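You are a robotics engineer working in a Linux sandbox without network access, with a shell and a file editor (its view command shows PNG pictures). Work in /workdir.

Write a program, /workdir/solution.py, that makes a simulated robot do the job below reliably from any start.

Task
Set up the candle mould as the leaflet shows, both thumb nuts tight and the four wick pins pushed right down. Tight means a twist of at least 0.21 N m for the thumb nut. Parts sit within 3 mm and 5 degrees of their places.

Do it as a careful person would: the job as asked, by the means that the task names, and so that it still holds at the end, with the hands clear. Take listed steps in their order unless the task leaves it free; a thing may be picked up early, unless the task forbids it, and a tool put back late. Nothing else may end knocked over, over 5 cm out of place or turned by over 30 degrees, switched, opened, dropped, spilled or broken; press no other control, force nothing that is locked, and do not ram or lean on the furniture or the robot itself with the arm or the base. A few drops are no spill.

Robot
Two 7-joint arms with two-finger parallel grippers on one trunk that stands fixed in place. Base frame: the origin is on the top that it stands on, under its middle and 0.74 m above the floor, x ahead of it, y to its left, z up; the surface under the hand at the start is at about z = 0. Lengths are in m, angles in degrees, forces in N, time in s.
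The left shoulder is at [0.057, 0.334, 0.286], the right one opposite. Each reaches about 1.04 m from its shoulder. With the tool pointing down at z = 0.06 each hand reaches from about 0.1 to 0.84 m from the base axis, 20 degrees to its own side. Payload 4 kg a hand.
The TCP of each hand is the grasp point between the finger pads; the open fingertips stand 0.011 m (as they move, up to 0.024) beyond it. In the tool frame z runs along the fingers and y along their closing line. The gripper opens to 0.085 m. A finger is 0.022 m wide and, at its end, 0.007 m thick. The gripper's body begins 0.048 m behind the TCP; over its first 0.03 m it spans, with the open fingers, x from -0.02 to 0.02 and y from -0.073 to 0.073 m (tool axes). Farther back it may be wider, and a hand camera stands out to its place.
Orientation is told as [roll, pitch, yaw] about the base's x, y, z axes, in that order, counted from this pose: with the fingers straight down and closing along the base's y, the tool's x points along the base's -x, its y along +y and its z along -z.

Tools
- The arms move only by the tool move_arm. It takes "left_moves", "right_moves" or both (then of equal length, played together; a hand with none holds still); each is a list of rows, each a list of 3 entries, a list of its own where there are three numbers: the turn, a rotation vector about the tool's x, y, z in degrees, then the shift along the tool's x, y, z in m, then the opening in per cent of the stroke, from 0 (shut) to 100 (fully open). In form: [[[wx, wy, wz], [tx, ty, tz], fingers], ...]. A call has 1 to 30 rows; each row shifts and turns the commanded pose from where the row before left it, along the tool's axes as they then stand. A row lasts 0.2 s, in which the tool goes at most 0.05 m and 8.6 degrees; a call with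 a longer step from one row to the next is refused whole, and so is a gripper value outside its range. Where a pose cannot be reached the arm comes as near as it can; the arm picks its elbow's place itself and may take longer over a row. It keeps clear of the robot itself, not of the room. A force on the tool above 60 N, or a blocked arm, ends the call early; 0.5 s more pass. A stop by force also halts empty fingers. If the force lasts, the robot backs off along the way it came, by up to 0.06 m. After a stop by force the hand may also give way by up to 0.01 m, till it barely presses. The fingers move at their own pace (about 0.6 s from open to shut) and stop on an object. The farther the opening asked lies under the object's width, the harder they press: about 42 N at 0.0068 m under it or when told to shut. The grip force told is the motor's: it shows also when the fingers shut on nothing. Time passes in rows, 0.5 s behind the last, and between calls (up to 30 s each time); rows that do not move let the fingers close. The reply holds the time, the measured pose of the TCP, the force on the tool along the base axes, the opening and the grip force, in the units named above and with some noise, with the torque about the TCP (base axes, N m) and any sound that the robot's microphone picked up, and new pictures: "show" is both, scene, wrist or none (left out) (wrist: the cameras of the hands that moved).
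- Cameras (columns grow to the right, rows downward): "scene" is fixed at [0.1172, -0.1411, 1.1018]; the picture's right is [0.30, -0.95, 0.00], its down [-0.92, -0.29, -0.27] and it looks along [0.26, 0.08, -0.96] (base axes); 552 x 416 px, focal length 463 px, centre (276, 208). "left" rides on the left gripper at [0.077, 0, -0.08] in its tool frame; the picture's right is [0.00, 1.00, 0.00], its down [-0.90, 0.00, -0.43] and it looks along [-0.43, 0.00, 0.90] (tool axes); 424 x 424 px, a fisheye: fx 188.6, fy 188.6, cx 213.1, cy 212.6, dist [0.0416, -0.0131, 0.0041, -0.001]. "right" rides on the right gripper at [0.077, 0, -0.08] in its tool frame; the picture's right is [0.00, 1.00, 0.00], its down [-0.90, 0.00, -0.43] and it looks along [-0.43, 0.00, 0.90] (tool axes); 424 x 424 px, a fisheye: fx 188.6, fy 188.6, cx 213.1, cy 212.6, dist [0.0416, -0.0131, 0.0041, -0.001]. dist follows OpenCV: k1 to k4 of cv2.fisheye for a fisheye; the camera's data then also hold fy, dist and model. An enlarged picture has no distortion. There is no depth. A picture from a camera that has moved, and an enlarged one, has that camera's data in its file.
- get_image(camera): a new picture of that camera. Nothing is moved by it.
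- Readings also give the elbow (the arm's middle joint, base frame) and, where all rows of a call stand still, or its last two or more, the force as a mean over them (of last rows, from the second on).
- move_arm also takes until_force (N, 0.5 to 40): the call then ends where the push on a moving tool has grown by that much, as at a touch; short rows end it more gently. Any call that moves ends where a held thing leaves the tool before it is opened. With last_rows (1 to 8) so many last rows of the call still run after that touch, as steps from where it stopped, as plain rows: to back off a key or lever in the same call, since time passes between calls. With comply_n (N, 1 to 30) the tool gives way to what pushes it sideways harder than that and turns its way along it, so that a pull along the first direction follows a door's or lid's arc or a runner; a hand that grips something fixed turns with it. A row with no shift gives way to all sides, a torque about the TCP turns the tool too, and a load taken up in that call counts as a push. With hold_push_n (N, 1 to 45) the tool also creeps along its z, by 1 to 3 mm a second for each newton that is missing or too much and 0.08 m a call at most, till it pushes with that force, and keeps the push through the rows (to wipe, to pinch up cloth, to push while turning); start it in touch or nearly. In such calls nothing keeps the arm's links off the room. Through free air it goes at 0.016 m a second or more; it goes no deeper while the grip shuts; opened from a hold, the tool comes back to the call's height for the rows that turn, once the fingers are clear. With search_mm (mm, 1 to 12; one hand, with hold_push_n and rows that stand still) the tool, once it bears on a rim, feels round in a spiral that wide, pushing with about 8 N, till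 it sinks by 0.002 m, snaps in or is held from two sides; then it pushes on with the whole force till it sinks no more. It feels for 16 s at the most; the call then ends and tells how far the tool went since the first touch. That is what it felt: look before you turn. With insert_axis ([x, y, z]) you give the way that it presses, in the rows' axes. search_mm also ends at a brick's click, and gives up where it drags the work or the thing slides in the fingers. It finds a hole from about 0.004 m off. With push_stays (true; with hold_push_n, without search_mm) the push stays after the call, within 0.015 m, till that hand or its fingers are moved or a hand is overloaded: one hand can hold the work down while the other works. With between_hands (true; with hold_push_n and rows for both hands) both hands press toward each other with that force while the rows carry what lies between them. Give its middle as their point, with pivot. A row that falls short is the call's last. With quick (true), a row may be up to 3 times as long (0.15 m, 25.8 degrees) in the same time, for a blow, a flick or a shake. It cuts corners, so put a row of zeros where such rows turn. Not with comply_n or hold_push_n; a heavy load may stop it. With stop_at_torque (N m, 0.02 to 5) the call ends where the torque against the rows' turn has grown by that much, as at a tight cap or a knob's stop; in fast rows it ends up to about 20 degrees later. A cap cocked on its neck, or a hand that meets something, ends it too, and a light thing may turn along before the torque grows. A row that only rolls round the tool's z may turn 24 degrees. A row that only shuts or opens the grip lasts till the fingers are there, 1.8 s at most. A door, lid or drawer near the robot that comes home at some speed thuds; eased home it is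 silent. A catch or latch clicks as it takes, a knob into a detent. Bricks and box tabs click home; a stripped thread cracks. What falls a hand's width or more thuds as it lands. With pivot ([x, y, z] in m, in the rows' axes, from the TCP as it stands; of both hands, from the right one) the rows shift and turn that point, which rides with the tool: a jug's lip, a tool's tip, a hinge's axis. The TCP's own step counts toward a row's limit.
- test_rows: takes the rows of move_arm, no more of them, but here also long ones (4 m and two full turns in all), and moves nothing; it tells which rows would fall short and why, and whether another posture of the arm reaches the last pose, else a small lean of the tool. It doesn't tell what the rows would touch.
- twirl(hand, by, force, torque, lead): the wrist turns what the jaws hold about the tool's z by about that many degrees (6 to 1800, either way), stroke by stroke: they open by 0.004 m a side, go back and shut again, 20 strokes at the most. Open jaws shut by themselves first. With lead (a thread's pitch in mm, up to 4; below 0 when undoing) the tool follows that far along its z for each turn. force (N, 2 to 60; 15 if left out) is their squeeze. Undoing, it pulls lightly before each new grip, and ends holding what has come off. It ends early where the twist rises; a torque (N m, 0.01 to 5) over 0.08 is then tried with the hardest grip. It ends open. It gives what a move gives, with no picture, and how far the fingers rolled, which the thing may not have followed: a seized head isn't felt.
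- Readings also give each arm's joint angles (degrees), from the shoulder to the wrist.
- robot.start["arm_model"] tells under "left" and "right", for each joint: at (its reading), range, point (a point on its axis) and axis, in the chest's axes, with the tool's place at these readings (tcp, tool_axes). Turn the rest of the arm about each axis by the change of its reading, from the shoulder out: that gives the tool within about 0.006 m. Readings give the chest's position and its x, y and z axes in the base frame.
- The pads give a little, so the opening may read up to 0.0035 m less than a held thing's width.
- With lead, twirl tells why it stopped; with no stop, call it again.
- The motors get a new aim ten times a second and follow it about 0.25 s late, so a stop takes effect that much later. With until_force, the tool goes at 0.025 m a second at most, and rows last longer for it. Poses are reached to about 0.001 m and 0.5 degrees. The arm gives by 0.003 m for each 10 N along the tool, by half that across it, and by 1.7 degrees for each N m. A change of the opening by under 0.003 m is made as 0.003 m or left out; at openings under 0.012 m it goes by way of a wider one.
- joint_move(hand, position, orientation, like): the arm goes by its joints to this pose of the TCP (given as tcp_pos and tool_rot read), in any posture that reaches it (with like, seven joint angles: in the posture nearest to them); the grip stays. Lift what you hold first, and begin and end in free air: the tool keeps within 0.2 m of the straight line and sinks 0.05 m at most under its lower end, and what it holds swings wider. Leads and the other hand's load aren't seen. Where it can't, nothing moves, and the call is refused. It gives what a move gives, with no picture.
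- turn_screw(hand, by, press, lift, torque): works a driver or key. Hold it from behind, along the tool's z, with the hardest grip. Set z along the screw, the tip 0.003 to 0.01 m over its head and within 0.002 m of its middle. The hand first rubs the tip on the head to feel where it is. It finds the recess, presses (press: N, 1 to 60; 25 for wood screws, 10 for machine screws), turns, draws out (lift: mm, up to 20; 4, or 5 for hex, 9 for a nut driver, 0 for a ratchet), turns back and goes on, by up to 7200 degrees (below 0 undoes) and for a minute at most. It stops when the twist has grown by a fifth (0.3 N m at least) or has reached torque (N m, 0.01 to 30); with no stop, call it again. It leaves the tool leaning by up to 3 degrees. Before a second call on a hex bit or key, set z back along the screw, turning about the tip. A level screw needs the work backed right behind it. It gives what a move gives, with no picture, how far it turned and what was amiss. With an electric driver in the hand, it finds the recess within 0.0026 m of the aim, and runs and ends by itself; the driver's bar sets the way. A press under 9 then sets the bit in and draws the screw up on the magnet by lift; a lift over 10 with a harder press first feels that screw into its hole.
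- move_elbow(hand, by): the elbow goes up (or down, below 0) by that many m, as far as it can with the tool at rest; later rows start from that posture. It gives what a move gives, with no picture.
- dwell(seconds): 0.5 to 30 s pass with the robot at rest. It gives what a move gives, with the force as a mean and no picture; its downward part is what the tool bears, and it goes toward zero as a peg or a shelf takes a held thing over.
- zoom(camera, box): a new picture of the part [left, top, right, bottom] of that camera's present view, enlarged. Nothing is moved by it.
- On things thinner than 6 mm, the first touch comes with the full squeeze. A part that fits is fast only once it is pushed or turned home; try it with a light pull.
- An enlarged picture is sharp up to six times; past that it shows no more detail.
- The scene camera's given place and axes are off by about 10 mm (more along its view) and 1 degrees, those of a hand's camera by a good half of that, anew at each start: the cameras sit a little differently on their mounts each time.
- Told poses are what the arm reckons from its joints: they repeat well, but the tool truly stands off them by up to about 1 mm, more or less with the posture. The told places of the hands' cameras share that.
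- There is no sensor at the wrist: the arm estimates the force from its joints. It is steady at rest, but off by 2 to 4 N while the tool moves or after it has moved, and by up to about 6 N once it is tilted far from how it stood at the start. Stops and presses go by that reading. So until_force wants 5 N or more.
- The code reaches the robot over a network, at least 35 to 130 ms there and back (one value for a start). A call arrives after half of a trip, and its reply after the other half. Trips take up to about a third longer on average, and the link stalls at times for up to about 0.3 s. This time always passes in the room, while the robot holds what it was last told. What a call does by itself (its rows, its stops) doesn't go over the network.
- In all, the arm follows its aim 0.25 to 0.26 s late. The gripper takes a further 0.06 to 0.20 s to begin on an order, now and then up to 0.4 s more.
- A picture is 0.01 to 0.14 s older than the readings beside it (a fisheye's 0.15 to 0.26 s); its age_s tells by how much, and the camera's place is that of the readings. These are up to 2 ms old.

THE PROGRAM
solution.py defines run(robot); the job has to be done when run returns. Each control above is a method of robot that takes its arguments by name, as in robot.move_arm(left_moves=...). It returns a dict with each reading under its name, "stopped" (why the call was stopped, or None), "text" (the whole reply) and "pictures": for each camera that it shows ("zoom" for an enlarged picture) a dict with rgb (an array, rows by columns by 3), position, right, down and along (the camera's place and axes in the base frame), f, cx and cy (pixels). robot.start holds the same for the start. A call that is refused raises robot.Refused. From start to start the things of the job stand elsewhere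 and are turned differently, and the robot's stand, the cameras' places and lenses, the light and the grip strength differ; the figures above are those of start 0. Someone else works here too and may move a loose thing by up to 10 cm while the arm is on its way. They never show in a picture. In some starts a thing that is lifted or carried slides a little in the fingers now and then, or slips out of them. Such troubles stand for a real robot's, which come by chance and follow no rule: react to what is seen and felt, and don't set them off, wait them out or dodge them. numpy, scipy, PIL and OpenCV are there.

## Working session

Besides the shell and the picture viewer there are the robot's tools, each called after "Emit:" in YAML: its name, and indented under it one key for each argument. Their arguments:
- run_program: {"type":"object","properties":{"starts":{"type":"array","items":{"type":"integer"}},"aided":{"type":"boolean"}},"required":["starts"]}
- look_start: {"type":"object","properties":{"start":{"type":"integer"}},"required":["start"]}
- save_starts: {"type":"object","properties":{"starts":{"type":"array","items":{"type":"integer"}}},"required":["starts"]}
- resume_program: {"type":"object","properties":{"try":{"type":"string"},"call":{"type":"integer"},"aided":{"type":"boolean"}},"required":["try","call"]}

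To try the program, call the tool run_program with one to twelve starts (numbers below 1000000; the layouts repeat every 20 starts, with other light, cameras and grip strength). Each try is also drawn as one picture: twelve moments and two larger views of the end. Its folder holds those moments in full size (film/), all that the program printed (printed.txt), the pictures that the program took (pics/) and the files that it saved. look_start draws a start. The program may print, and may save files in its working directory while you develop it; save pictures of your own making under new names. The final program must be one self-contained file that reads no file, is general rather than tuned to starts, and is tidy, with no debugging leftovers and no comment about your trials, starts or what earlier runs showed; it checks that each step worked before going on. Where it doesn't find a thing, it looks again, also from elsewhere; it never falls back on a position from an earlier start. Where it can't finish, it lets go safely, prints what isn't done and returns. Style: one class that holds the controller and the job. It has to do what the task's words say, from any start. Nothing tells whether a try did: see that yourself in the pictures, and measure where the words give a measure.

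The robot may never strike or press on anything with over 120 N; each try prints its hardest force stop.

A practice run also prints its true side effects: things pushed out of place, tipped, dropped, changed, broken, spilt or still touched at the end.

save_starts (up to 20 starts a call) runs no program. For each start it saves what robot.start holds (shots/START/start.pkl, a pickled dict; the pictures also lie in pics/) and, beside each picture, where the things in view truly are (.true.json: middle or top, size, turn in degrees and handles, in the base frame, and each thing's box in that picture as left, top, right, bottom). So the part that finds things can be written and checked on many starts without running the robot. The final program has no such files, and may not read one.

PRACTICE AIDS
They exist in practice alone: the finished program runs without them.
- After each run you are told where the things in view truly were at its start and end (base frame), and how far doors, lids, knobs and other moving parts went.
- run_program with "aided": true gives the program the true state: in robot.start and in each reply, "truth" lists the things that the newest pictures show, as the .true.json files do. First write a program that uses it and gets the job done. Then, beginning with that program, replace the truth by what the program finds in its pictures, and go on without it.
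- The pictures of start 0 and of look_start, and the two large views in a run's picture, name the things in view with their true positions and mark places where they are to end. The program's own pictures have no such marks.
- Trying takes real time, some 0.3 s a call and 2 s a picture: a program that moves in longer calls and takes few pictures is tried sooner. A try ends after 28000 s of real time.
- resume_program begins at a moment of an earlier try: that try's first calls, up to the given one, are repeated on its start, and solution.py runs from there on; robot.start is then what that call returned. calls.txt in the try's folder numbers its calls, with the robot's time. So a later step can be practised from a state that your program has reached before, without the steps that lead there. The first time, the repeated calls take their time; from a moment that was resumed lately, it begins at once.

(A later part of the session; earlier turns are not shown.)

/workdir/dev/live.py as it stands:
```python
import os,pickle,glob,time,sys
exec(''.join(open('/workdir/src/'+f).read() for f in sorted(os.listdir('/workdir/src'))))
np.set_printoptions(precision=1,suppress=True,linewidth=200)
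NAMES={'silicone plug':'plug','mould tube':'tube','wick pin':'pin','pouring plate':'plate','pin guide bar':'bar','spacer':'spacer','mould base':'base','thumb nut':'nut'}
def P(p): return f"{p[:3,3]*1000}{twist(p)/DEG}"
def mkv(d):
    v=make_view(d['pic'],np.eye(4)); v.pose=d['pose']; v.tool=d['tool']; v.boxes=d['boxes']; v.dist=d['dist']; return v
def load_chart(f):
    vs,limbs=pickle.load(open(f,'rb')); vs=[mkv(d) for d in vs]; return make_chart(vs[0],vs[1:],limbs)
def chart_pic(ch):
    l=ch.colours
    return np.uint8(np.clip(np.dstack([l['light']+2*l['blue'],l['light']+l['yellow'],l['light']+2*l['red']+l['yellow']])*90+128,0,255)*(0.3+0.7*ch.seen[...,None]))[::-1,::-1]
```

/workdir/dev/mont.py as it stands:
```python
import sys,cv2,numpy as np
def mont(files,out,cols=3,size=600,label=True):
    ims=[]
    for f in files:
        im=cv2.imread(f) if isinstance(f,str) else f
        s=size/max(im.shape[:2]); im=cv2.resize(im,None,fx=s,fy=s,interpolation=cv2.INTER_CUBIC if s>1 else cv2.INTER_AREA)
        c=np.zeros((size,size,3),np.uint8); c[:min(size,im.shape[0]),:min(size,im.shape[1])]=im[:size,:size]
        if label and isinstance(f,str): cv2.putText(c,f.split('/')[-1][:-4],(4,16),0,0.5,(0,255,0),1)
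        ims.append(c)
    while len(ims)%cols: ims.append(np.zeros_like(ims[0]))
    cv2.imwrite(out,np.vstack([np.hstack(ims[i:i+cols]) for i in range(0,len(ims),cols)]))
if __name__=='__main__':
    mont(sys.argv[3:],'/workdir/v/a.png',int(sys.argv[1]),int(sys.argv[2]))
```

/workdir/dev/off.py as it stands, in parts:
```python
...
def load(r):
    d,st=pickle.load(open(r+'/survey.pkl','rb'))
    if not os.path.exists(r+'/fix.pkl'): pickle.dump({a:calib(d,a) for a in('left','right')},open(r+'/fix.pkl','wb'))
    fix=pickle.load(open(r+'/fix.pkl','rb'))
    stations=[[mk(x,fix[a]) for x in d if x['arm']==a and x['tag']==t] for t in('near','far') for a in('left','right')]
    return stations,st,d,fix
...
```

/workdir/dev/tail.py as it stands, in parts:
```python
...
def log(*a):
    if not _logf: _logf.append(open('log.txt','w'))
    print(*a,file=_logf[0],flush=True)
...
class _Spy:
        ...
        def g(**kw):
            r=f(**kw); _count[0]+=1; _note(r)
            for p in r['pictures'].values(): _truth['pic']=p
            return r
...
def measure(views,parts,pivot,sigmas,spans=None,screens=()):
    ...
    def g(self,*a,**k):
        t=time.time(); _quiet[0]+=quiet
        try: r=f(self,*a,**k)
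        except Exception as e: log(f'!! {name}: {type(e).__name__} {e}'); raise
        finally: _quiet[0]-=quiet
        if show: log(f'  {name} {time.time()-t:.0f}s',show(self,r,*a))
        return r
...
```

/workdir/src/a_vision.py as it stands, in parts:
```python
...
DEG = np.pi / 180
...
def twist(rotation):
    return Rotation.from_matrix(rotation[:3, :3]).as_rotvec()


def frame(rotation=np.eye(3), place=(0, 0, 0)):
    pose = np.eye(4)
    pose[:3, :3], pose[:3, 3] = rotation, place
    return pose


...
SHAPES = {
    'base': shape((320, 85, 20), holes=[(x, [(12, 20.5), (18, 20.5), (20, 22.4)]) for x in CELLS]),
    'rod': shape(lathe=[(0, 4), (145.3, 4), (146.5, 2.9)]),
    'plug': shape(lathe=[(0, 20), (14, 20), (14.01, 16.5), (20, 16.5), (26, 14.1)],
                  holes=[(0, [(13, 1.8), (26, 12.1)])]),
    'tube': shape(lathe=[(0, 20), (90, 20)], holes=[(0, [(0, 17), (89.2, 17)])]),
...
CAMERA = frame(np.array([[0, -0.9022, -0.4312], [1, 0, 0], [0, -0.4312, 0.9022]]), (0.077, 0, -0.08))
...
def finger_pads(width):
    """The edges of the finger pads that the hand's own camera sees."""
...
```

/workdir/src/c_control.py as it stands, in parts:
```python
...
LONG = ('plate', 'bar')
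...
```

```bash
cd /workdir && awk '/=========== tube 90/{f=1} f' runs/017_start124/log.txt | cut -c1-210 | sed -n '12,42p'; echo; sed -n '17,24p' runs/017_start122/log.txt | cut -c1-500
```

```text
      #354 t863 move_ l  [155.8   0.5 227.7] [ 5.7  0.4 90. ] F[-0.9  2.8 -5.2] T[-38 -14   1] w54.7 g36 
  fetch 57s None
      #355 t865 joint l  [175.1  40.7 245.4] [-0.1 -0.1 80.4] F[-0.4  2.2 -4.4] T[-44  -9   4] w54.7 g36 
    fit look_in_hand plate #357 [0.1 0.  0.5][0.  0.2 0. ] m0.73 n255
    fit locate_base base #358 [-1.7 -0.9 -0. ][-0.   0.   1.1] m0.59 n349
      #361 t874 move_ l  [274.   21.6 218.8] [ 0.1 -0.1 81.2] F[ 0.2  3.2 -3.3] T[-49   2  12] w54.7 g36 
      #362 t877 move_ l until=9 [273.4  20.7 197.5] [ 0.1 -0.1 81.2] F[ 0.6 -0.3 -5.9] T[12  9 21] w54.7 g36 
    fit look_in_hand plate #363 [ 0.   0.  -0.1][ 0.1 -0.1 -0.1] m0.68 n240
      #364 t880 move_ l until=9 [274.6  21.6 192.1] [ 0.1 -0.1 81.7] F[ 0.3  2.9 -4.5] T[-41   7  19] w54.7 g36 
      #365 t882 move_ l until=9 [273.1  22.  192.3] [-0.3 -0.4 81.2] F[ 0.5  2.5 -4.3] T[-25  23  18] w54.7 g36 
      #366 t884 move_ l until=9 [273.7  21.1 191.7] [ 0.1 -0.1 81.2] F[ 1.1  1.5 -5.1] T[-16  24  20] w54.7 g36 
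      #367 t886 move_ l until=9 [274.7  21.8 192.4] [ 0.1 -0.1 81.2] F[ 1.6  1.7 -4.7] T[-31  30   5] w54.7 g36 
  line_up 22s plate [ 0.4  0.4 58.9  1.   0.3 58.6]
      #368 t888 move_ l until=7 [273.9  21.5 183.2] [ 0.1 -0.2 81.5] F[ 1.1  2.1 -5.5] T[-24  19   7] w54.7 g36 
    fit look_in_hand plate #369 [-0.   0.1  0.2][ 0.  -1.   0.2] m0.71 n242
  engage 36s plate nudge [-0.  0.  0.][-0.  0. -0.] at [-0.2  0.3 46.9 -0.2  0.3 51.7]
      #370 t892 move_ l until=7 [273.3  20.1 167.9] [ 0.2 -0.1 81.6] F[-1.9  0.2 -4.8] T[-35   4   5] w54.4 g34 stopped in row 6 (left hand): TOUCH
      #371 t894 move_ l until=12 [274.7  20.1 165.1] [ 0.2  0.8 81.2] F[-0.2 -0.2 -5.6] T[-36   9 -20] w54.1 g33 stopped in row 4 (left hand): TOUCH
    fit look_in_hand plate #372 [0.5 0.1 0. ][-0.  -8.8  0.2] m0.81 n256
      #373 t898 move_ l  [274.7  20.1 165.1] [ 0.2  0.8 81.2] F[ 0.8 -0.7  0.6] T[-33  16 -21] w54.1 g33 
      #374 t900 move_ l until=12 [274.7  20.5 164.8] [ 0.   2.  81.1] F[ 1.1 -0.5 -5.8] T[-47   0 -18] w54.1 g34 stopped in row 3 (left hand): TOUCH
    fit look_in_hand plate #375 [ 0.2  0.  -0.4][-0.  -1.3 -0.1] m0.80 n224
      #376 t904 move_ l  [274.7  20.5 164.8] [ 0.   2.  81.1] F[0.2 1.3 0.8] T[-49   4 -22] w54.1 g34 
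      #377 t906 move_ l until=12 [274.9  21.  164.5] [ 0.   3.7 81.2] F[ 1.9  0.9 -4.2] T[-30  30 -11] w54.1 g33 stopped in row 3 (left hand): TOUCH
    fit look_in_hand plate #378 [ 0.4  0.1 -0.1][-0.1 -1.6  0.1] m0.82 n226
!! lower: Trouble the plate sticks above its seat
!! install: Trouble the plate sticks above its seat
      #379 t910 move_ l  [273.   22.4 183.2] [ 0.2  3.6 81.8] F[  0.9   4.7 -19.3] T[-50  26   5] w54.1 g33 
      #380 t912 move_ l  [276.1  19.3 248.4] [ 0.1  3.7 81.1] F[ -0.3   3.2 -22.8] T[-38  14   5] w54.1 g33 
      #381 t914 move_ r  [  59.9 -595.8  420. ] [  0.    0.  179.9] F[ 0.9 -2.6 -1.4] T[36  5  6] w84.8 g0 
      #382 t923 joint l  [ 56.6 593.8 419.8] [ -0.1   0.  179.8] F[  0.9   3.4 -24.6] T[-51  10  10] w54.1 g33 

      #51 t50 move_ l  [ 59.1 595.1 420.1] [ -0.1   0.  179.8] F[-0.6 -1.2 -0.8] T[30 -6 -4] w85.3 g0 
      #52 t54 joint r  [  60.8 -595.6  420.5] [   0.     0.  -179.8] F[0.3 0.1 2. ] T[14 21 -1] w85.3 g0 
      #54 t59 joint l  [414.7 450.5 420.1] [ 0.2  0.  44.9] F[-0.2 -0.9 -0.6] T[13 -7  5] w85.3 g0 
  find_base 248s True [394.6  28.2   0.1][-0.   0.  87.3]
  take_stock 118s 4 charts True base [394.6  28.2   0.1][-0.   0.  87.3] pla[ 97.  -71.6]1.93 bar[476.   50.5]1.85 pin[ 442.3 -308.1]1.78 pin[ 443.  -192.3]1.74 pin[ 442.  -269.4]1.74 pin[192.5 234.1]1.65 tub[150.6 164.8]1.90 tub[378.3 291.5]1.87 tub[460.6 402.5]1.81 tub[484.2 277.1]1.72 plu[207.8 252.3]1.80 plu[210.3 400.2]1.62 plu[308.6 415.7]1.55 plu[576. 296.]1.50 nut[ 215.2 -173.6]1.98 nut[ 280.8 -245.7]1.97 spa[217.6 -57.5]1.83 spa[ 335.7 -359.7]1.71
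  plan 4s None
  plan 1s None
!! install: Trouble no plug can be reached
```

```bash
cd /workdir && grep -h -c "" runs/017_start12*/log.txt >/dev/null; for k in spacer plug; do grep "look_in_hand $k" runs/017_start1*/log.txt | awk '{m=$(NF-1); sub("m","",m); if (m<0.55) print}' | cut -c9-120 | head -14; done; python dev/mont.py 4 420 runs/017_start120/f0226.jpg runs/017_start123/f0245.jpg runs/017_start121/f0432.jpg runs/017_start120/f0571.jpg runs/017_start120/f0575.jpg runs/017_start120/f0578.jpg runs/017_start123/f0630.jpg runs/017_start124/f0369.jpg
```

```text
_start131/log.txt:    fit look_in_hand spacer #366 [-0.9  0.1 -2.8][ 0.2  4.1 -0. ] m0.18 n24
_start131/log.txt:    fit look_in_hand spacer #366 [ 3.8 -0.3 11. ][-0.   8.1  0. ] m0.14 n20
_start131/log.txt:    fit look_in_hand spacer #370 [-3.8 -0.3 -0.7][0.  0.6 0. ] m0.17 n23
_start131/log.txt:    fit look_in_hand spacer #370 [ 0.1  0.2 14.9][-0.   6.4  0. ] m0.12 n18
_start131/log.txt:    fit look_in_hand spacer #376 [-0.4  0.  -3.4][ 0.  4. -0.] m0.18 n23
_start131/log.txt:    fit look_in_hand spacer #376 [ 5.6  0.2 11.4][0.  6.7 0. ] m0.12 n17
_start131/log.txt:    fit look_in_hand spacer #379 [-3.7 -0.4 -0.7][0.1 0.3 0. ] m0.19 n26
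_start131/log.txt:    fit look_in_hand spacer #379 [-0.2  0.  -6.3][-0.1 -2.8 -0. ] m0.18 n24
_start131/log.txt:    fit look_in_hand spacer #386 [-0.6  0.1 -3.5][ 0.   3.7 -0. ] m0.19 n25
_start131/log.txt:    fit look_in_hand spacer #386 [ 3.6 -0.2 13.4][-0.1 13.4  0. ] m0.14 n19
_start131/log.txt:    fit look_in_hand spacer #389 [-3.3 -0.4 -0.9][0.  0.2 0. ] m0.18 n24
_start131/log.txt:    fit look_in_hand spacer #389 [ 0.3 -0.  -6.6][-0.1 -3.1  0. ] m0.17 n23
_start131/log.txt:    fit look_in_hand spacer #393 [-0.5  0.  -3.4][0.  3.5 0. ] m0.18 n23
_start131/log.txt:    fit look_in_hand spacer #393 [ 2.7  0.1 14.7][-0.1 14.1 -0. ] m0.14 n20
_start128/log.txt:    fit look_in_hand plug #245 [-1.2  1.1  1.2][-1.1  3.9 -0. ] m0.47 n147
_start128/log.txt:    fit look_in_hand plug #245 [-1.4  1.2  1.3][-0.8  4.2 -0. ] m0.47 n143
_start128/log.txt:    fit look_in_hand plug #252 [-0.8  0.7  1. ][-1.3  2.9  0. ] m0.41 n130
_start128/log.txt:    fit look_in_hand plug #252 [ 4.5  0.4 -5.9][ 0.3 10.   0. ] m0.51 n156
_start128/log.txt:    fit look_in_hand plug #256 [-0.2  1.1  1.3][-0.1 -0.6 -0. ] m0.51 n158
_start128/log.txt:    fit look_in_hand plug #256 [-0.2  1.1  1.3][-0.1 -0.6 -0. ] m0.51 n158
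_start131/log.txt:    fit look_in_hand plug #109 [ 3.6 -0.3 -6. ][ 0. -2. -0.] m0.28 n84
_start131/log.txt:    fit look_in_hand plug #109 [ 4.  -0.3 -6.1][ 0.2 -4.  -0. ] m0.32 n97
_start131/log.txt:    fit look_in_hand plug #116 [ 3.4 -0.3 -5.8][ 0.1  8.5 -0. ] m0.40 n118
_start131/log.txt:    fit look_in_hand plug #122 [-2.9 -0.   3.9][ 0.3 -2.4 -0. ] m0.28 n84
_start131/log.txt:    fit look_in_hand plug #122 [  8.2  -0.3 -10. ][ 0.1  6.  -0. ] m0.38 n117
_start131/log.txt:    fit look_in_hand plug #124 [-1.9 -0.3  0.5][-0.1 -0.1 -0. ] m0.27 n83
_start131/log.txt:    fit look_in_hand plug #124 [-5.1 -0.5  3.9][ 0.3 -3.6 -0. ] m0.31 n94
_start131/log.txt:    fit look_in_hand plug #142 [ 1.4 -1.3 -3.8][ 0.3 -2.8  0. ] m0.52 n158
```

View /workdir/v/a.png

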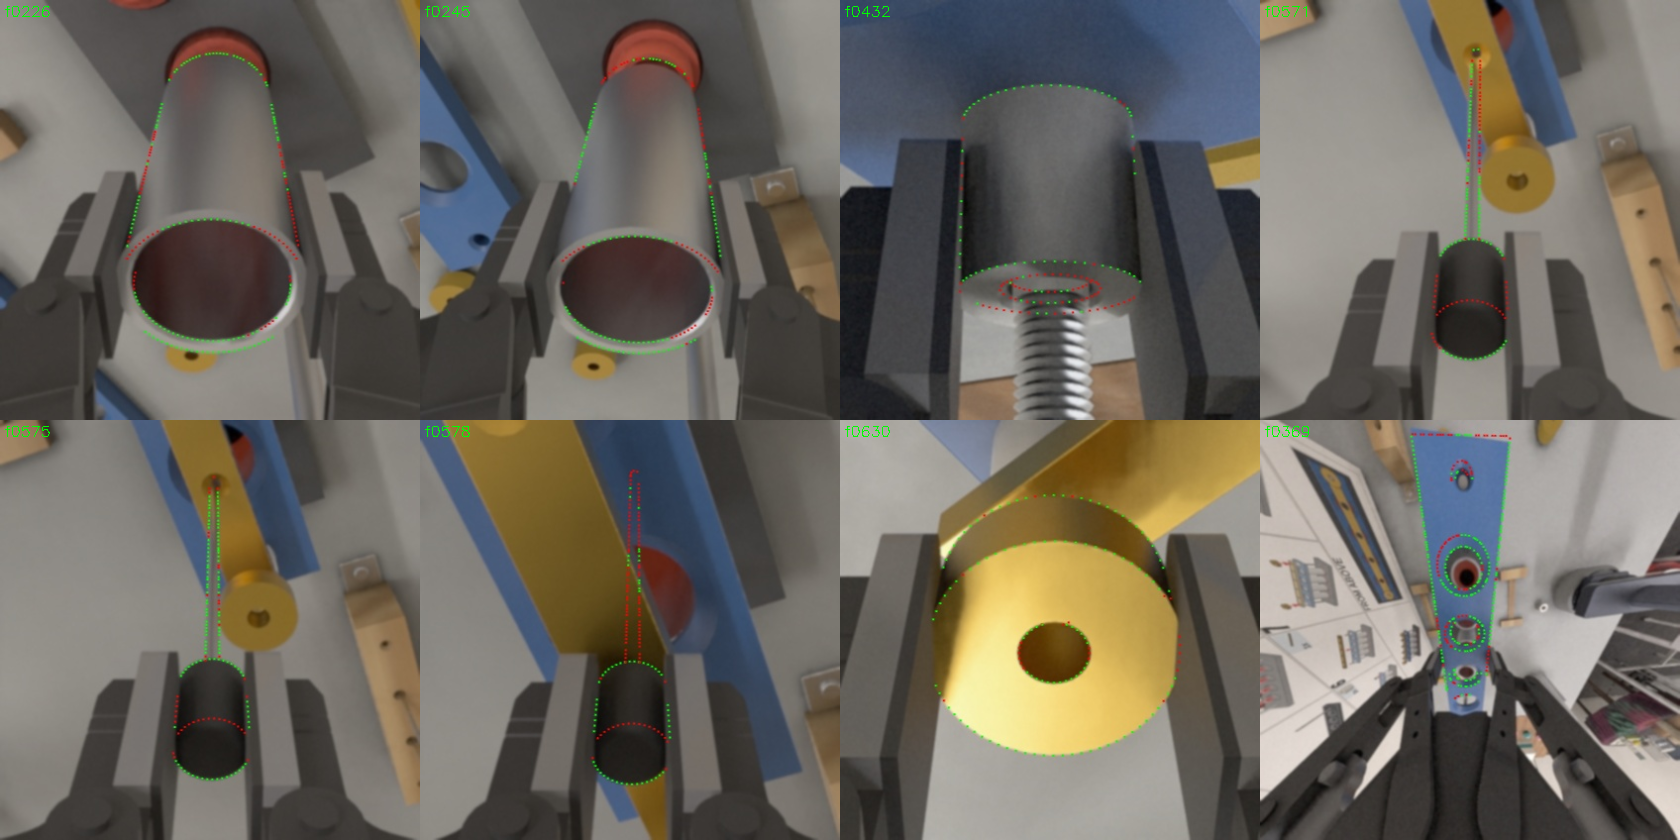

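```bash
cd /workdir && python dev/mont.py 4 420 runs/017_start131/f0366.jpg runs/017_start131/f0376.jpg runs/017_start131/f0109.jpg runs/017_start128/f0245.jpg; grep -n "  plan " runs/017_start131/log.txt | sed -n '1,30p' | cut -c1-110 | grep -v "tilt 0"; awk '/=========== nut -137.5/{f=1} /=========== nut 137.5/{f=0} f' runs/017_start123/log.txt | grep -v "^      #.*until=9" | cut -c1-170 | sed -n '10,48p'
```

```text
273:  plan 1s left cost 3.6 pick 0.0 put 0.0 w40 tilt 15 tube at [210.7 360.    0. ]
305:  plan 1s left cost 21.9 pick 16.5 put 1.0 w54 tilt 20 plate at [200.4 -51.1   9. ]
307:  plan 1s left cost 17.2 pick 10.5 put 0.0 w54 tilt 30 plate at [200.4 -51.1   9. ]
309:  plan 1s left cost 17.2 pick 10.5 put 0.0 w54 tilt 30 plate at [200.4 -51.1   9. ]
311:  plan 1s left cost 17.0 pick 10.5 put 0.0 w54 tilt 30 plate at [200.4 -51.1   9. ]
405:  plan 3s left cost 10.5 pick 2.5 put 0.0 w20 tilt 30 spacer at [ 398.1 -306.3    0. ]
      #591 t1298 joint l  [ 289.7 -367.3  224.2] [ 0.1 14.7 80.1] F[-0.7  0.5  1.1] T[ 18 -26 -13] w41.4 g0 
    fit locate nut #593 [ 2.2 -3.3 -0.1][-0. -0.  0.] m0.83 n103
      #594 t1303 move_ l  [ 291.8 -370.5  225. ] [ 0.  15.3 80. ] F[-0.9  0.6  1.8] T[ 13   1 -21] w41.4 g0 
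    fit locate nut #596 [-0.3  1.3 -0.6][ 0. -0.  0.] m0.91 n139
      #598 t1317 move_ l  [ 292.2 -369.8   26.9] [ 0.1 14.8 80. ] F[ 0.4 -0.8  2.8] T[ 46   6 -12] w29.6 g25 
      #599 t1319 move_ l  [ 292.5 -369.7   48. ] [ 0.1 14.8 80. ] F[-0.5 -0.6  1. ] T[ 33 -10 -18] w29.6 g25 
      #600 t1321 move_ l  [ 291.2 -369.   226.2] [-0.1 15.  80. ] F[-0.7 -1.8  0. ] T[ 51 -18   4] w29.6 g25 
  fetch 55s None
      #601 t1325 joint l  [ 264.5 -263.1  228. ] [ -0.2  15.1 107.9] F[ 1.1 -0.3  1.7] T[ 37  10 -23] w29.6 g25 
    fit look_in_hand nut #603 [-0.4 -0.8  0.4][ 0.1 -0.6  0.1] m0.92 n132
      #605 t1340 move_ l until=6 [ 263.3 -263.1   26.7] [  0.2  15.9 108.5] F[-1.7 -0.3  1.8] T[ 40 -33 -10] w29.6 g24 stopped in row 7 (left hand): TOUCH
      #606 t1341 move_ l  [ 263.3 -263.1   26.6] [  0.2  15.9 108.5] F[-2.  -0.6  1.3] T[ 38 -40  -9] w39.5 g0 
      #607 t1343 move_ l  [ 263.2 -263.    46.9] [  0.2  15.9 108.5] F[-0.6  2.3 -0.5] T[-18 -16  -4] w39.5 g0 
      #608 t1346 move_ l  [ 263.2 -263.   225.5] [  0.2  15.9 108.5] F[-1.5  2.2  1. ] T[ -7 -32 -16] w39.5 g0 
  plan 1s left cost 0.5 pick 0.0 put 0.0 w30 tilt 0 nut at [ 264.1 -263.3    0. ]
      #609 t1349 move_ l  [ 263.2 -263.1  225. ] [  0.2  15.9 108.5] F[-1.4  2.   0.9] T[ -5 -28 -18] w42.9 g0 
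      #610 t1352 joint l  [ 264.3 -263.4  225. ] [ -0.1   0.2 108.1] F[-0.6 -0.2  2.1] T[ 18  -8 -19] w42.9 g0 
    fit locate nut #612 [ 0.6 -1.7 -0.1][0. 0. 0.] m0.90 n122
      #613 t1356 move_ l  [ 264.8 -264.5  225.2] [  0.1  -0.3 108. ] F[1.1 0.6 0.6] T[ 16  13 -21] w42.9 g0 
    fit locate nut #615 [-0.5  1.3 -0.4][ 0.  0. -0.] m0.87 n131
      #617 t1371 move_ l  [ 264.8 -263.5   28.2] [  0.1  -0.3 108. ] F[-0.3  0.7  0.7] T[12 -3  6] w29.6 g25 
      #618 t1373 move_ l  [ 264.8 -263.4   47.9] [  0.1  -0.3 108. ] F[0.  2.2 0.5] T[ -6  16 -24] w29.6 g25 
      #619 t1376 move_ l  [ 265.3 -262.5  228.2] [  0.1  -0.4 108. ] F[-1.5 -0.4  0.3] T[  8 -33  -3] w29.6 g25 
  fetch 47s None
      #620 t1380 joint l  [392.7  57.7 229. ] [ -0.3   0.  142.2] F[ 0.7 -1.3  0.2] T[ 15  10 -14] w29.6 g25 
    fit look_in_hand nut #622 [-1.1 -0.4  1. ][ 0.  -0.3 -0. ] m0.99 n141
    fit locate_base base #623 [ 0.3  1.1 -0. ][ 0.   0.  -0.2] m0.70 n711
    fit look_in_hand nut #626 [0.1 0.1 0. ][-0. -0. -0.] m0.96 n136
  line_up 17s nut [ 0.2 -0.1 15.3]
      #628 t1394 move_ l until=7 [392.8  57.1 193.6] [ -0.2   0.9 142.2] F[-1.1  1.   0.1] T[13 -9  5] w29.3 g25 stopped in row 5 (left hand): TOUCH
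      #629 t1396 move_ l until=12 [393.6  56.8 193.9] [  0.    0.8 141.7] F[-1.1  1.4  9.4] T[ 15 -20  -9] w29.3 g25 
    fit look_in_hand nut #630 [ 0.2 -0.1 -0.6][-0.2 -5.9  0. ] m0.94 n131
      #631 t1399 move_ l  [392.7  57.8 196.4] [  0.1   0.6 141.7] F[-0.5 -1.1  0.6] T[ 35 -20 -17] w29.3 g25 
    fit look_in_hand nut #633 [-0.1 -0.2  0.9][-0.1  0.1 -0. ] m0.89 n124
  line_up 18s nut [ 0.3 -0.3 15.6]
      #636 t1408 move_ l until=7 [390.2  59.1 193.4] [ -0.3   6.  142.2] F[-0.6  1.5  1.4] T[  0 -13   3] w29.3 g24 stopped in row 5 (left hand): TOUCH
      #637 t1410 move_ l until=12 [390.3  59.  193.5] [ -0.3   6.1 141.7] F[-2.6  2.2  8.1] T[ 23 -16   1] w29.3 g26 
    fit look_in_hand nut #638 [ 0.1 -0.  -0.5][ 0.  -0.6  0. ] m0.90 n125
      #639 t1412 move_ l  [390.3  59.3 197.3] [ -0.3   6.1 141.7] F[-0.5  1.8 -0.9] T[-16 -21 -29] w29.3 g24 
```

View /workdir/v/a.png

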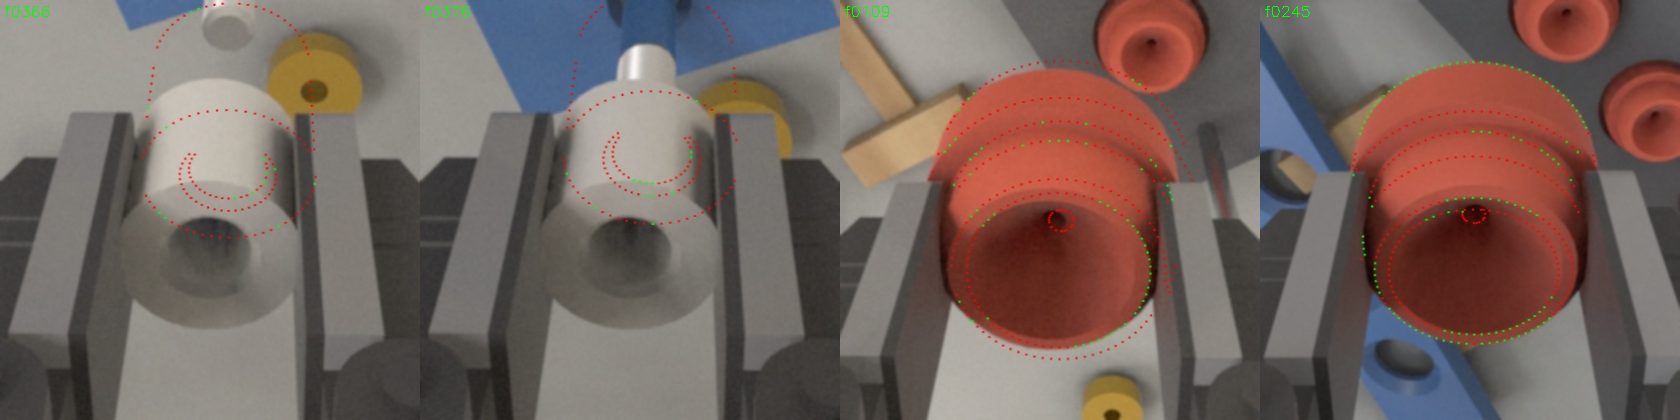

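```bash
cd /workdir && for r in runs/017_start1*; do echo ${r#runs/017_} $(grep "  calibrate" $r/log.txt | cut -c13-90); done; ls runs/017_start131/pics | head -12; sed -n 1,14p runs/017_start131/calls.txt | cut -c1-150; ls runs/017_start131/pics | wc -l
```

```text
start120 14s 0.94 [1.3 2.2 4.8][ 0.1 -0.1 0.1] 17s 0.91 [ 1.7 1.1 -0.5][-0.2 0.1 0.1]
start121 13s 0.92 [-5.6 1.7 3.6][-0.2 0.3 -0.5] 14s 0.95 [ 4.6 1.1 -8.8][ 0.2 -0.6 1.1]
start122 14s 0.94 [ -3.5 -2. -19.7][ 0.1 -0.1 -0.5] 14s 0.93 [ 0.2 -2.6 18.7][ 0. -0.5 -0.6]
start123 12s 0.92 [-2.2 -1.7 8.1][ 0.2 0.3 -0.1] 12s 0.97 [ 3.9 -1.9 1.7][ 0.6 0.1 -0.4]
start124 16s 0.95 [ 4.5 -2. -0.8][0.5 0.4 0.1] 13s 0.96 [ 3.6 0.9 -1.2][-0.1 0.2 0.5]
start125 13s 0.98 [ 9.3 3.1 -10.8][ 0.6 -0.5 0.2] 14s 0.90 [-2.5 0.6 6.3][-0.4 -0.6 -0.6]
start126 12s 0.94 [ 3.6 -2.7 10.3][ 0.2 -0.3 0.6] 15s 0.92 [ -2.4 0.4 -10.7][ 0.4 -0.1 -0.7]
start127 14s 0.91 [-6.8 -3.2 1.5][-0.8 -0.2 0.2] 12s 0.93 [ 1.3 -3. 3.1][-0.1 -0.6 -0.1]
start128 12s 0.92 [-1.3 0.7 -2.1][ 0. -0.9 0.3] 15s 0.92 [-0.3 -0.9 3.5][ 0.5 -0.4 0.6]
start129 13s 0.93 [2.2 1.3 2.9][-0.3 -0.2 0.8] 12s 0.97 [ 1. -3.2 0.6][-0.2 -0.5 -0.3]
start130 12s 0.94 [-4.3 0.3 2.2][0. 0.1 0.2] 13s 0.97 [ 3.7 -2.1 -17.2][ 0.4 0. -0.1]
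start131 13s 0.94 [-1.3 -2. 1.9][0.6 0. 0.7] 14s 0.93 [ 4.7 0.6 -3.7][-0.1 -0.3 -0.2]
000_left.json
000_left.png
000_right.json
000_right.png
000_scene.json
000_scene.png
008_zoom.json
008_zoom.png
009_zoom.json
009_zoom.png
013_zoom.json
013_zoom.png
1 1.6 s move_arm
2 3.0 s move_arm
3 5.5 s joint_move
4 6.7 s dwell
5 7.5 s move_arm
6 8.6 s dwell
7 8.7 s zoom
8 8.8 s zoom
9 10.1 s move_arm
10 11.2 s dwell
11 11.3 s zoom
12 11.5 s zoom
13 12.7 s move_arm
14 15.9 s joint_move
466
```

```bash
cd /workdir && ls runs/017_start131/pics | sed -n 7,30p | grep png | tr '\n' ' '; cat runs/017_start131/pics/008_zoom.json; echo; grep -n "#36[3-6] \|#10[6-9] " runs/017_start131/log.txt | cut -c1-140; sed -n 1,16p runs/017_start131/log.txt | cut -c1-140; cd runs/017_start131/pics; python ../../../dev/mont.py 4 420 $(ls *zoom.png | head -8)
```

```text
008_zoom.png 009_zoom.png 013_zoom.png 014_zoom.png 021_zoom.png 022_zoom.png 025_zoom.png 026_zoom.png 029_zoom.png 030_zoom.png 031_zoom.png 032_zoom.png {"position": [0.1607, 0.1907, 0.4865], "right": [0.0019, 1.0, -0.0022], "down": [0.8166, -0.0002, 0.5772], "along": [0.5772, -0.0029, -0.8166], "f": 497.0, "cx": 509.3, "cy": -41.8, "age_s": 0.211}
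66:      #106 t195 move_ r  [227.  151.4 238.5] [   0.     0.  -110.1] F[-1.3  1.1  0.6] T[-7 -4  2] w32.1 g44 
68:      #107 t198 joint r  [366.  -52.1 238.8] [   0.     0.  -119.3] F[-1.9  1.  -0.7] T[ -7 -26 -14] w32.1 g43 
69:    fit look_in_hand plug #109 [ 3.6 -0.3 -6. ][ 0. -2. -0.] m0.28 n84
70:    fit look_in_hand plug #109 [ 4.  -0.3 -6.1][ 0.2 -4.  -0. ] m0.32 n97
354:      #363 t826 move_ r  [ 495.3 -254.6  227.3] [  -0.1    0.3 -110. ] F[-1.4 -0.5  1.2] T[  7 -20  -2] w19.5 g44 
356:      #364 t829 joint r  [ 366.6 -159.1  227.6] [   0.     0.3 -109.5] F[-1.4  0.7  1.6] T[ -4 -21   3] w19.5 g44 
357:    fit look_in_hand spacer #366 [-0.9  0.1 -2.8][ 0.2  4.1 -0. ] m0.18 n24
358:    fit look_in_hand spacer #366 [ 3.8 -0.3 11. ][-0.   8.1  0. ] m0.14 n20
      #1 t2 move_ l  [249.3 189.3 419.7] [-0.1 -9.8 -0.1] F[ 1.1 -0.4  0.6] T[ 1  8 -2] w85.2 g0 
      #2 t3 move_ r  [ 249.8 -190.3  419.3] [  0.1 -10.   -0.1] F[-1.4  2.  -1.1] T[-31 -20  -6] w85.2 g0 
      #3 t6 joint l  [250.2 190.2 420.2] [-0.1 -9.8 -0.1] F[-1.4  0.5  0.7] T[ -3 -25  -9] w85.2 g0 
      #5 t8 move_ l  [250.2 190.2 420.2] [-0.1 -9.8 -0.1] F[-1.4  0.5  0.6] T[ -3 -25  -9] w85.2 g0 
      #9 t10 move_ l  [250.2 190.2 420.2] [-0.1 -9.8 -0.1] F[-1.5  0.6  0.6] T[ -5 -26 -10] w51.3 g0 
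      #13 t13 move_ l  [250.2 190.2 420.1] [-0.1 -9.8 -0.1] F[-1.4  0.5  0.6] T[ -3 -25  -9] w85.2 g0 
  calibrate 13s 0.94 [-1.3 -2.   1.9][0.6 0.  0.7]
      #14 t16 joint r  [ 249.8 -190.4  420.1] [  0.1 -10.   -0.1] F[-2.2  1.9 -1.6] T[-15 -29  -6] w85.2 g0 
      #16 t18 move_ r  [ 249.8 -190.4  420.3] [  0.1 -10.   -0.1] F[-2.1  1.7 -1.5] T[-12 -28  -6] w85.2 g0 
      #20 t20 move_ r  [ 249.8 -190.4  420.2] [  0.1 -10.   -0.1] F[-2.1  1.8 -1.4] T[-13 -28  -5] w51.3 g0 
      #24 t23 move_ r  [ 249.8 -190.4  420.2] [  0.1 -10.   -0.1] F[-2.1  1.8 -1.5] T[-13 -28  -5] w85.2 g0 
  calibrate 14s 0.93 [ 4.7  0.6 -3.7][-0.1 -0.3 -0.2]
  first_look 69s [473.5 -50.2   0. ][0.  0.  0.3]
      #39 t32 move_ r  [ 249.8 -190.4  420.2] [  0.1 -10.   -0.1] F[-2.1  1.8 -1.4] T[-14 -28  -6] w85.2 g0 
      #40 t38 joint l  [ 59.5 595.3 419.8] [   0.1   -0.1 -179.8] F[ 1.4 -0.4  0.2] T[12 17 -1] w85.2 g0 
      #42 t43 joint r  [ 415.3 -470.5  419.9] [ -0.1   0.  -44.8] F[ 1.5 -0.4 -0.7] T[  6  27 -15] w85.2 g0 
```

View /workdir/v/a.png

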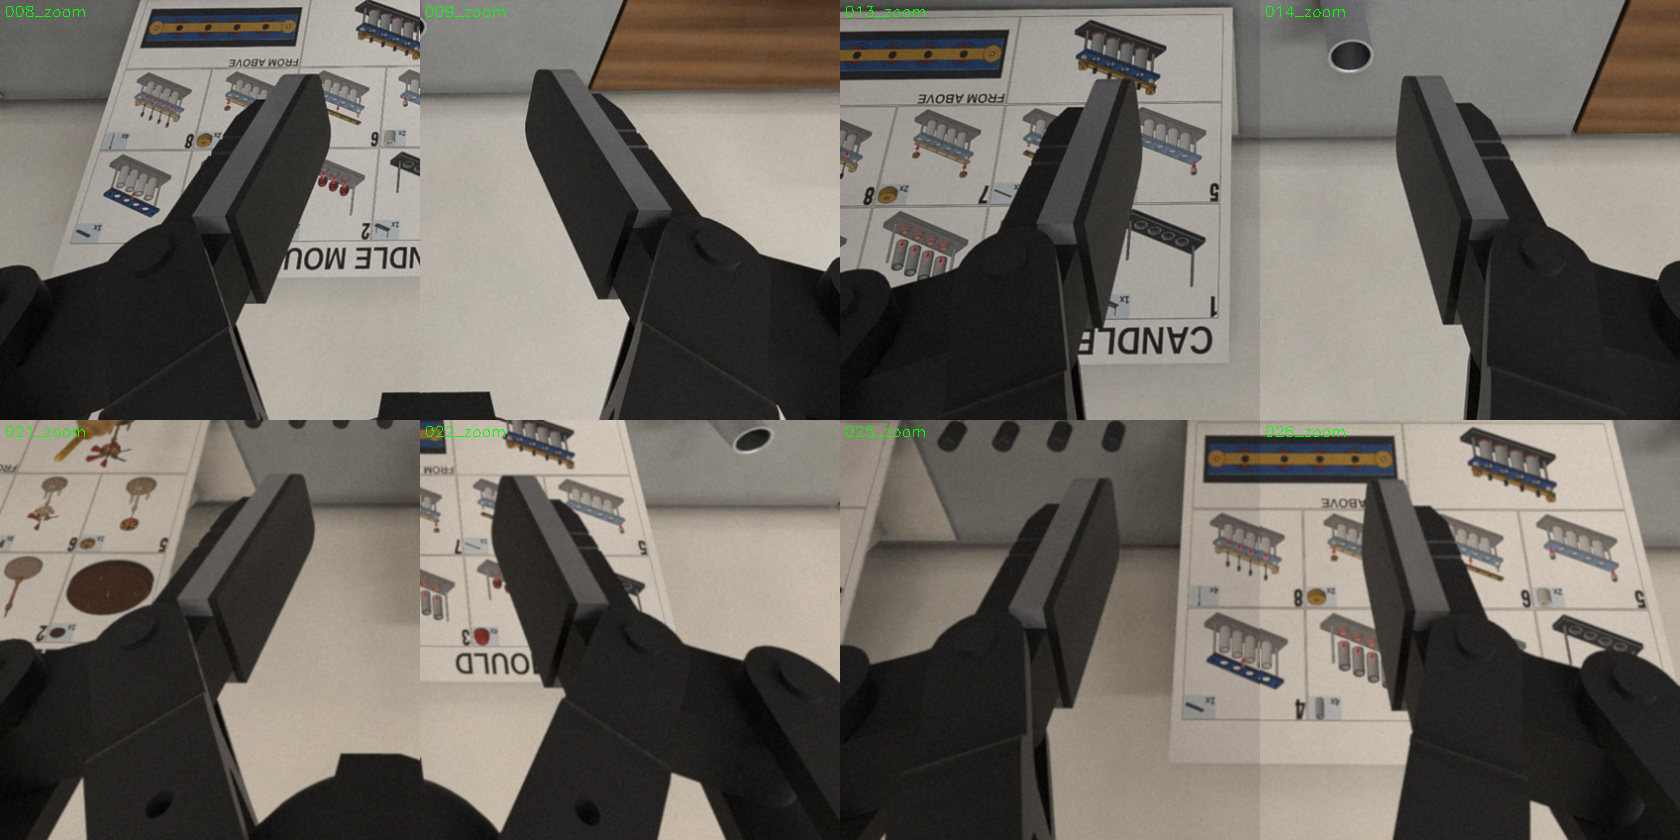

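```bash
cd /workdir && cat > dev/t17.py <<'E'
exec(open('/workdir/dev/live.py').read())
import re
for run in sys.argv[1:]:
  arm=None
  for l in open(f'runs/017_start{run}/log.txt'):
    m=re.match(r'\s+#\d+ t\d+ \w+ ([lr]) .* w(\S+) g(\d+)',l)
    if m: arm,w,g=m[1],float(m[2]),m[3]
    m=re.match(r'\s+fit look_in_hand (\w+) #(\d+)',l)
    if m and m[1] not in LONG and os.path.exists(f:=f'runs/017_start{run}/f{int(m[2]):04d}.pkl') and m[2]!=globals().get('last') and int(m[2])>globals().get('last_n',{}).get(run,0)+20:
        last=m[2]; last_n={run:int(m[2])}
        vs,parts,pivot,pose=pickle.load(open(f,'rb')); v=mkv(vs[0])
        r=measure([v],[(SHAPES[k],p) for k,p in parts],pivot,(3,3,3,.5,1,.4),(3,3,2,0,0,0))
        v.boxes=None; pads=finger_pads(w)
        q=measure([v],[(pads,np.eye(4))],v.tool,(1,3,1,.1,.1,.1),(0,3,0,0,0,0))
        print(run,m[2],arm,m[1],'g',g,P(inv(pivot)@r.pose),f'{r.match:.2f}','pads',P(inv(v.tool)@q.pose)[:18],f'{q.match:.2f}','cam',(inv(v.tool)@v.told)[:3,3]*1000)
E
python dev/t17.py 131 128 123
```

```text
131 109 r plug g 43 [-0.8 -1.9  0.1][-0.1 -0.9  0. ] 0.67 pads [-0.5 -1.  -1.3][0 0.63 cam [ 76.8  -1.3 -80.1]
131 142 r plug g 44 [-0.8 -1.6  0.1][ 0.  -0.7  0. ] 0.72 pads [-3.1 -1.7  1.4][- 0.91 cam [ 76.7  -1.  -80.1]
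131 175 r plug g 44 [-0.7 -1.7  0.8][ 0.1 -1.  -0. ] 0.71 pads [-3.7 -1.8  1.8][  0.89 cam [ 76.1  -0.9 -79.7]
131 208 r tube g 44 [ 0.3  0.8 -0.6][-0.3  0.4  0. ] 0.91 pads [-0.6  0.  -1.4][0 0.56 cam [ 76.3   1.1 -79.9]
131 280 l tube g 44 [ 0.1 -0.2 -0.2][ 0.1  0.2 -0. ] 0.69 pads [-1.8 -0.3  1.4][- 0.83 cam [ 76.6  -0.3 -80.7]
131 366 r spacer g 44 [ 0.2 -2.   0.2][-0.  0.  0.] 0.80 pads [ 0.6 -1.1 -1.8][0 0.67 cam [ 77.1  -1.3 -79.7]
131 389 r spacer g 44 [ 0.3 -1.9  0.2][-0.  -0.4  0. ] 0.77 pads [-3.5 -2.1  2.7][- 0.96 cam [ 77.2  -1.2 -79.6]
131 535 r pin g 44 [-0.1 -2.   0.1][ 0.2 -0.1 -0. ] 0.66 pads [-1.8 -2.8  0.7][  0.56 cam [ 76.9  -1.4 -79.6]
131 556 r pin g 44 [-0.3 -0.4  0.6][-0.2 -0.1 -0. ] 0.25 pads [-1.7 -2.7  0.4][- 0.58 cam [ 77.   -1.3 -80. ]
131 578 r pin g 44 [ 0.3 -1.7 -0.5][ 0.5 -0.3 -0. ] 0.61 pads [-3.5 -1.7  3. ][  0.23 cam [ 78.1  -0.9 -80. ]
131 613 r pin g 43 [ 0.3 -1.9 -0.1][-0.1 -0.2 -0. ] 0.66 pads [-1.7 -2.8  0.4][- 0.58 cam [ 77.2  -1.3 -79.8]
131 648 r pin g 44 [ 0.8 -1.7  0.7][-0.4 -0.  -0. ] 0.70 pads [-1.2 -1.  -0.2][- 0.57 cam [ 77.   -1.2 -80. ]
128 110 l plug g 42 [-0.3  0.1  0.4][-0.1 -0.4 -0. ] 0.67 pads [-1.4  0.1  2. ][  0.96 cam [ 77.2  -0.2 -80.4]
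128 191 l plug g 42 [ 0.2  0.1 -0.5][0.  0.4 0. ] 0.69 pads [-1.7  0.1  1.8][  0.95 cam [ 77.   -0.1 -80.6]
128 224 l plug g 41 [ 0.2 -0.2 -0.3][-0.1 -0.7  0. ] 0.67 pads [-1.8 -0.1  2. ][- 0.96 cam [ 77.1  -0.2 -80.7]
128 245 r plug g 41 [0.5 1.5 0.2][-0.1 -0.5  0. ] 0.73 pads [-1.3  1.5  1.9][- 0.98 cam [ 77.1   1.  -79.9]
128 285 l tube g 41 [-0.2 -0.4  0.1][-0.  0.  0.] 0.71 pads [-1.  -0.2  1.4][- 0.78 cam [ 77.2  -0.3 -80.6]
128 324 l tube g 42 [-0.3 -0.4 -0.1][ 0.  -0.1 -0. ] 0.91 pads [-1.3 -0.2  1.5][- 0.83 cam [ 77.1  -0.3 -80.6]
128 358 l tube g 41 [-0.   0.1 -0.1][ 0.   0.1 -0. ] 0.67 pads [-1.2  0.2  1.6][- 0.85 cam [ 77.2   0.1 -80.5]
128 390 l tube g 42 [-0.1  0.3  0.1][ 0.  0. -0.] 0.71 pads [-1.7  0.5  2. ][- 0.77 cam [ 76.9   0.4 -80.3]
123 229 r tube g 24 [-0.2 -1.2  0.3][0.1 0.5 0. ] 0.92 pads [-0.1 -1.3  1.3][0 0.80 cam [ 77.8  -0.1 -79.6]
123 252 r tube g 24 [-0.3  0.1 -0.2][ 0.2  0.1 -0. ] 0.71 pads [ 0.1 -1.6  0.7][  0.80 cam [ 77.9  -0.5 -80.2]
123 459 l spacer g 25 [-0.5 -0.  -0.1][-0.1  0.1  0. ] 0.66 pads [-3.1 -0.6  2.4][0 0.94 cam [ 76.3  -0.6 -80.7]
123 685 r pin g 24 [-0.5 -1.1 -0.1][ 0.4 -0.5  0. ] 0.71 pads [-3.  -1.3  3.5][  0.47 cam [ 77.6  -0.1 -79.9]
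123 827 r pin g 24 [ 0.6 -0.6  0.3][0.4 0.6 0. ] 0.79 pads [-3.  -0.9  2.2][- 0.45 cam [ 77.8   0.4 -79.6]
123 848 r pin g 21 [ 0.7 -1.5  0.6][ 0.8  0.1 -0. ] 0.39 pads [0.1 2.5 0.4][-0.  0.25 cam [ 78.    0.2 -80.1]
123 883 r pin g 21 [-2.8 -2.8 -2.3][-0.1 -0.   0. ] 0.23 pads [0.3 1.3 0.5][-0.  0.43 cam [ 78.5   0.6 -79.8]
123 930 r pin g 21 [-1.9  1.2 -2.2][-0.1  0.   0. ] 0.15 pads [0.6 0.8 0.2][-0.  0.57 cam [ 78.3   0.3 -79.7]
```

```bash
cd /workdir && cat > dev/t18.py <<'E'
exec(open('/workdir/dev/live.py').read())
import re
np.set_printoptions(precision=2,suppress=True,linewidth=200)
for run in sys.argv[1:]:
  arm=None; out={'l':[],'r':[]}
  for l in open(f'runs/017_start{run}/log.txt'):
    m=re.match(r'\s+#\d+ t\d+ \w+ ([lr]) ',l)
    if m: arm=m[1]
    m=re.match(r'\s+fit (\w+) (\w+) #(\d+)',l)
    if m and os.path.exists(f:=f'runs/017_start{run}/f{int(m[3]):04d}.pkl'):
        d=pickle.load(open(f,'rb'))[0][0]; p=d['pic']
        a=np.column_stack([p['right'],p['down'],p['along']]); u,_,w=np.linalg.svd(a); told=frame(u@w,p['position']); nom=d['tool']@CAMERA
        out[arm].append((int(m[3]),d['tool'][:3,3]*1000,np.degrees(np.arctan2(-d['tool'][1,0],-d['tool'][0,0])),(told[:3,3]-nom[:3,3])*1000,twist(frame(told[:3,:3]@nom[:3,:3].T))/DEG))
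  for a in out:
    o=out[a]
    for x in o[::len(o)//7+1]: print(run,a,x[0],x[1].round(0),round(x[2]),'d',x[3],'rot',x[4])
E
python dev/t18.py 131 128; python - <<'E'
import pickle
s=pickle.load(open('/workdir/runs/017_start131/start.pkl','rb'))
print({k:v for k,v in s.items() if k.startswith('right') }); print({k:v for k,v in s['pictures']['right'].items() if k!='rgb'})
E
```

```text
131 l 80 [ 367. -113.   90.] 40 d [0.17 0.37 0.67] rot [-0.06  0.07  0.01]
131 l 244 [366. -51. 153.] 61 d [0.24 0.53 0.67] rot [-0.03  0.1  -0.03]
131 l 280 [365.   6. 118.] 71 d [0.38 0.27 0.72] rot [-0.03  0.06  0.06]
131 l 301 [366.  63. 286.] 111 d [0.29 0.45 0.79] rot [-0.07  0.03  0.03]
131 l 334 [265. -29. 245.] 90 d [-0.14  0.61  0.56] rot [-0.04  0.02  0.01]
131 r 109 [366. -52. 238.] -119 d [-1.18  0.45  0.1 ] rot [-0.    0.06  0.04]
131 r 157 [364.   8.  50.] -119 d [-1.06  0.72 -0.3 ] rot [-0.   -0.02 -0.02]
131 r 215 [ 366. -114.  132.] 91 d [-1.    0.69  0.1 ] rot [-0.08  0.08  0.03]
131 r 389 [ 364. -162.  203.] -110 d [-1.03  0.56 -0.36] rot [ 0.02  0.03 -0.04]
131 r 548 [ 362. -118.  322.] -110 d [-1.1   0.52 -0.03] rot [ 0.04  0.03 -0.07]
131 r 599 [365. -52. 226.] -60 d [-0.92  0.31 -0.37] rot [0.03 0.14 0.03]
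131 r 648 [363.  68. 362.] -110 d [-1.1   0.38 -0.03] rot [ 0.05 -0.01 -0.02]
128 l 110 [381.  -8.  50.] 55 d [ 0.03 -0.24  0.4 ] rot [-0.1   0.05  0.12]
128 l 193 [376.  52.  50.] 64 d [-0.41 -0.11  0.51] rot [-0.08 -0.04 -0.02]
128 l 285 [379. -11. 133.] 64 d [ 0.19 -0.3   0.59] rot [-0.12  0.03 -0.03]
128 l 324 [376.  53. 116.] 65 d [ 0.27 -0.21  0.63] rot [-0.12 -0.03  0.03]
128 l 358 [370. 109. 118.] 65 d [-0.18 -0.12  0.5 ] rot [-0.11 -0.07  0.02]
128 l 390 [370. 165. 112.] 114 d [-0.35 -0.17  0.36] rot [-0.06 -0.08  0.02]
128 r 245 [367. 171. 239.] -126 d [ 0.86 -0.5  -0.13] rot [-0.02 -0.02 -0.  ]
128 r 252 [369. 173.  67.] -126 d [ 0.63 -0.62 -0.36] rot [-0.03 -0.09 -0.02]
128 r 256 [368. 172.  54.] -125 d [ 0.74 -0.37 -0.43] rot [-0.05 -0.07  0.04]
128 r 258 [368. 172.  51.] -125 d [ 0.3  -0.6   0.03] rot [ 0.04 -0.08  0.07]
{'right_tcp_pos': [0.3413, -0.1581, 0.4018], 'right_tool_rot': [0.0, 0.0, 0.0], 'right_force': [0.0, 0.0, 0.0], 'right_wrist_torque': [0.0, 0.0, 0.0], 'right_width': 0.0852, 'right_gripper_force': 0.1, 'right_joint angles': [13.4, 2.7, -18.8, 86.5, 0.9, 90.9, 147.8], 'right_elbow': [0.0788, -0.331, 0.7059]}
{'position': array([ 0.2632, -0.1575,  0.4814]), 'right': array([ 3.e-04,  1.e+00, -8.e-04]), 'down': array([9.031e-01, 1.000e-04, 4.296e-01]), 'along': array([ 4.296e-01, -9.000e-04, -9.031e-01]), 'f': 188.6, 'cx': 213.1, 'cy': 212.6, 'fy': 188.6, 'dist': array([ 0.0416, -0.0131,  0.0041, -0.001 ]), 'model': 'fisheye', 'age_s': 0.159}
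```

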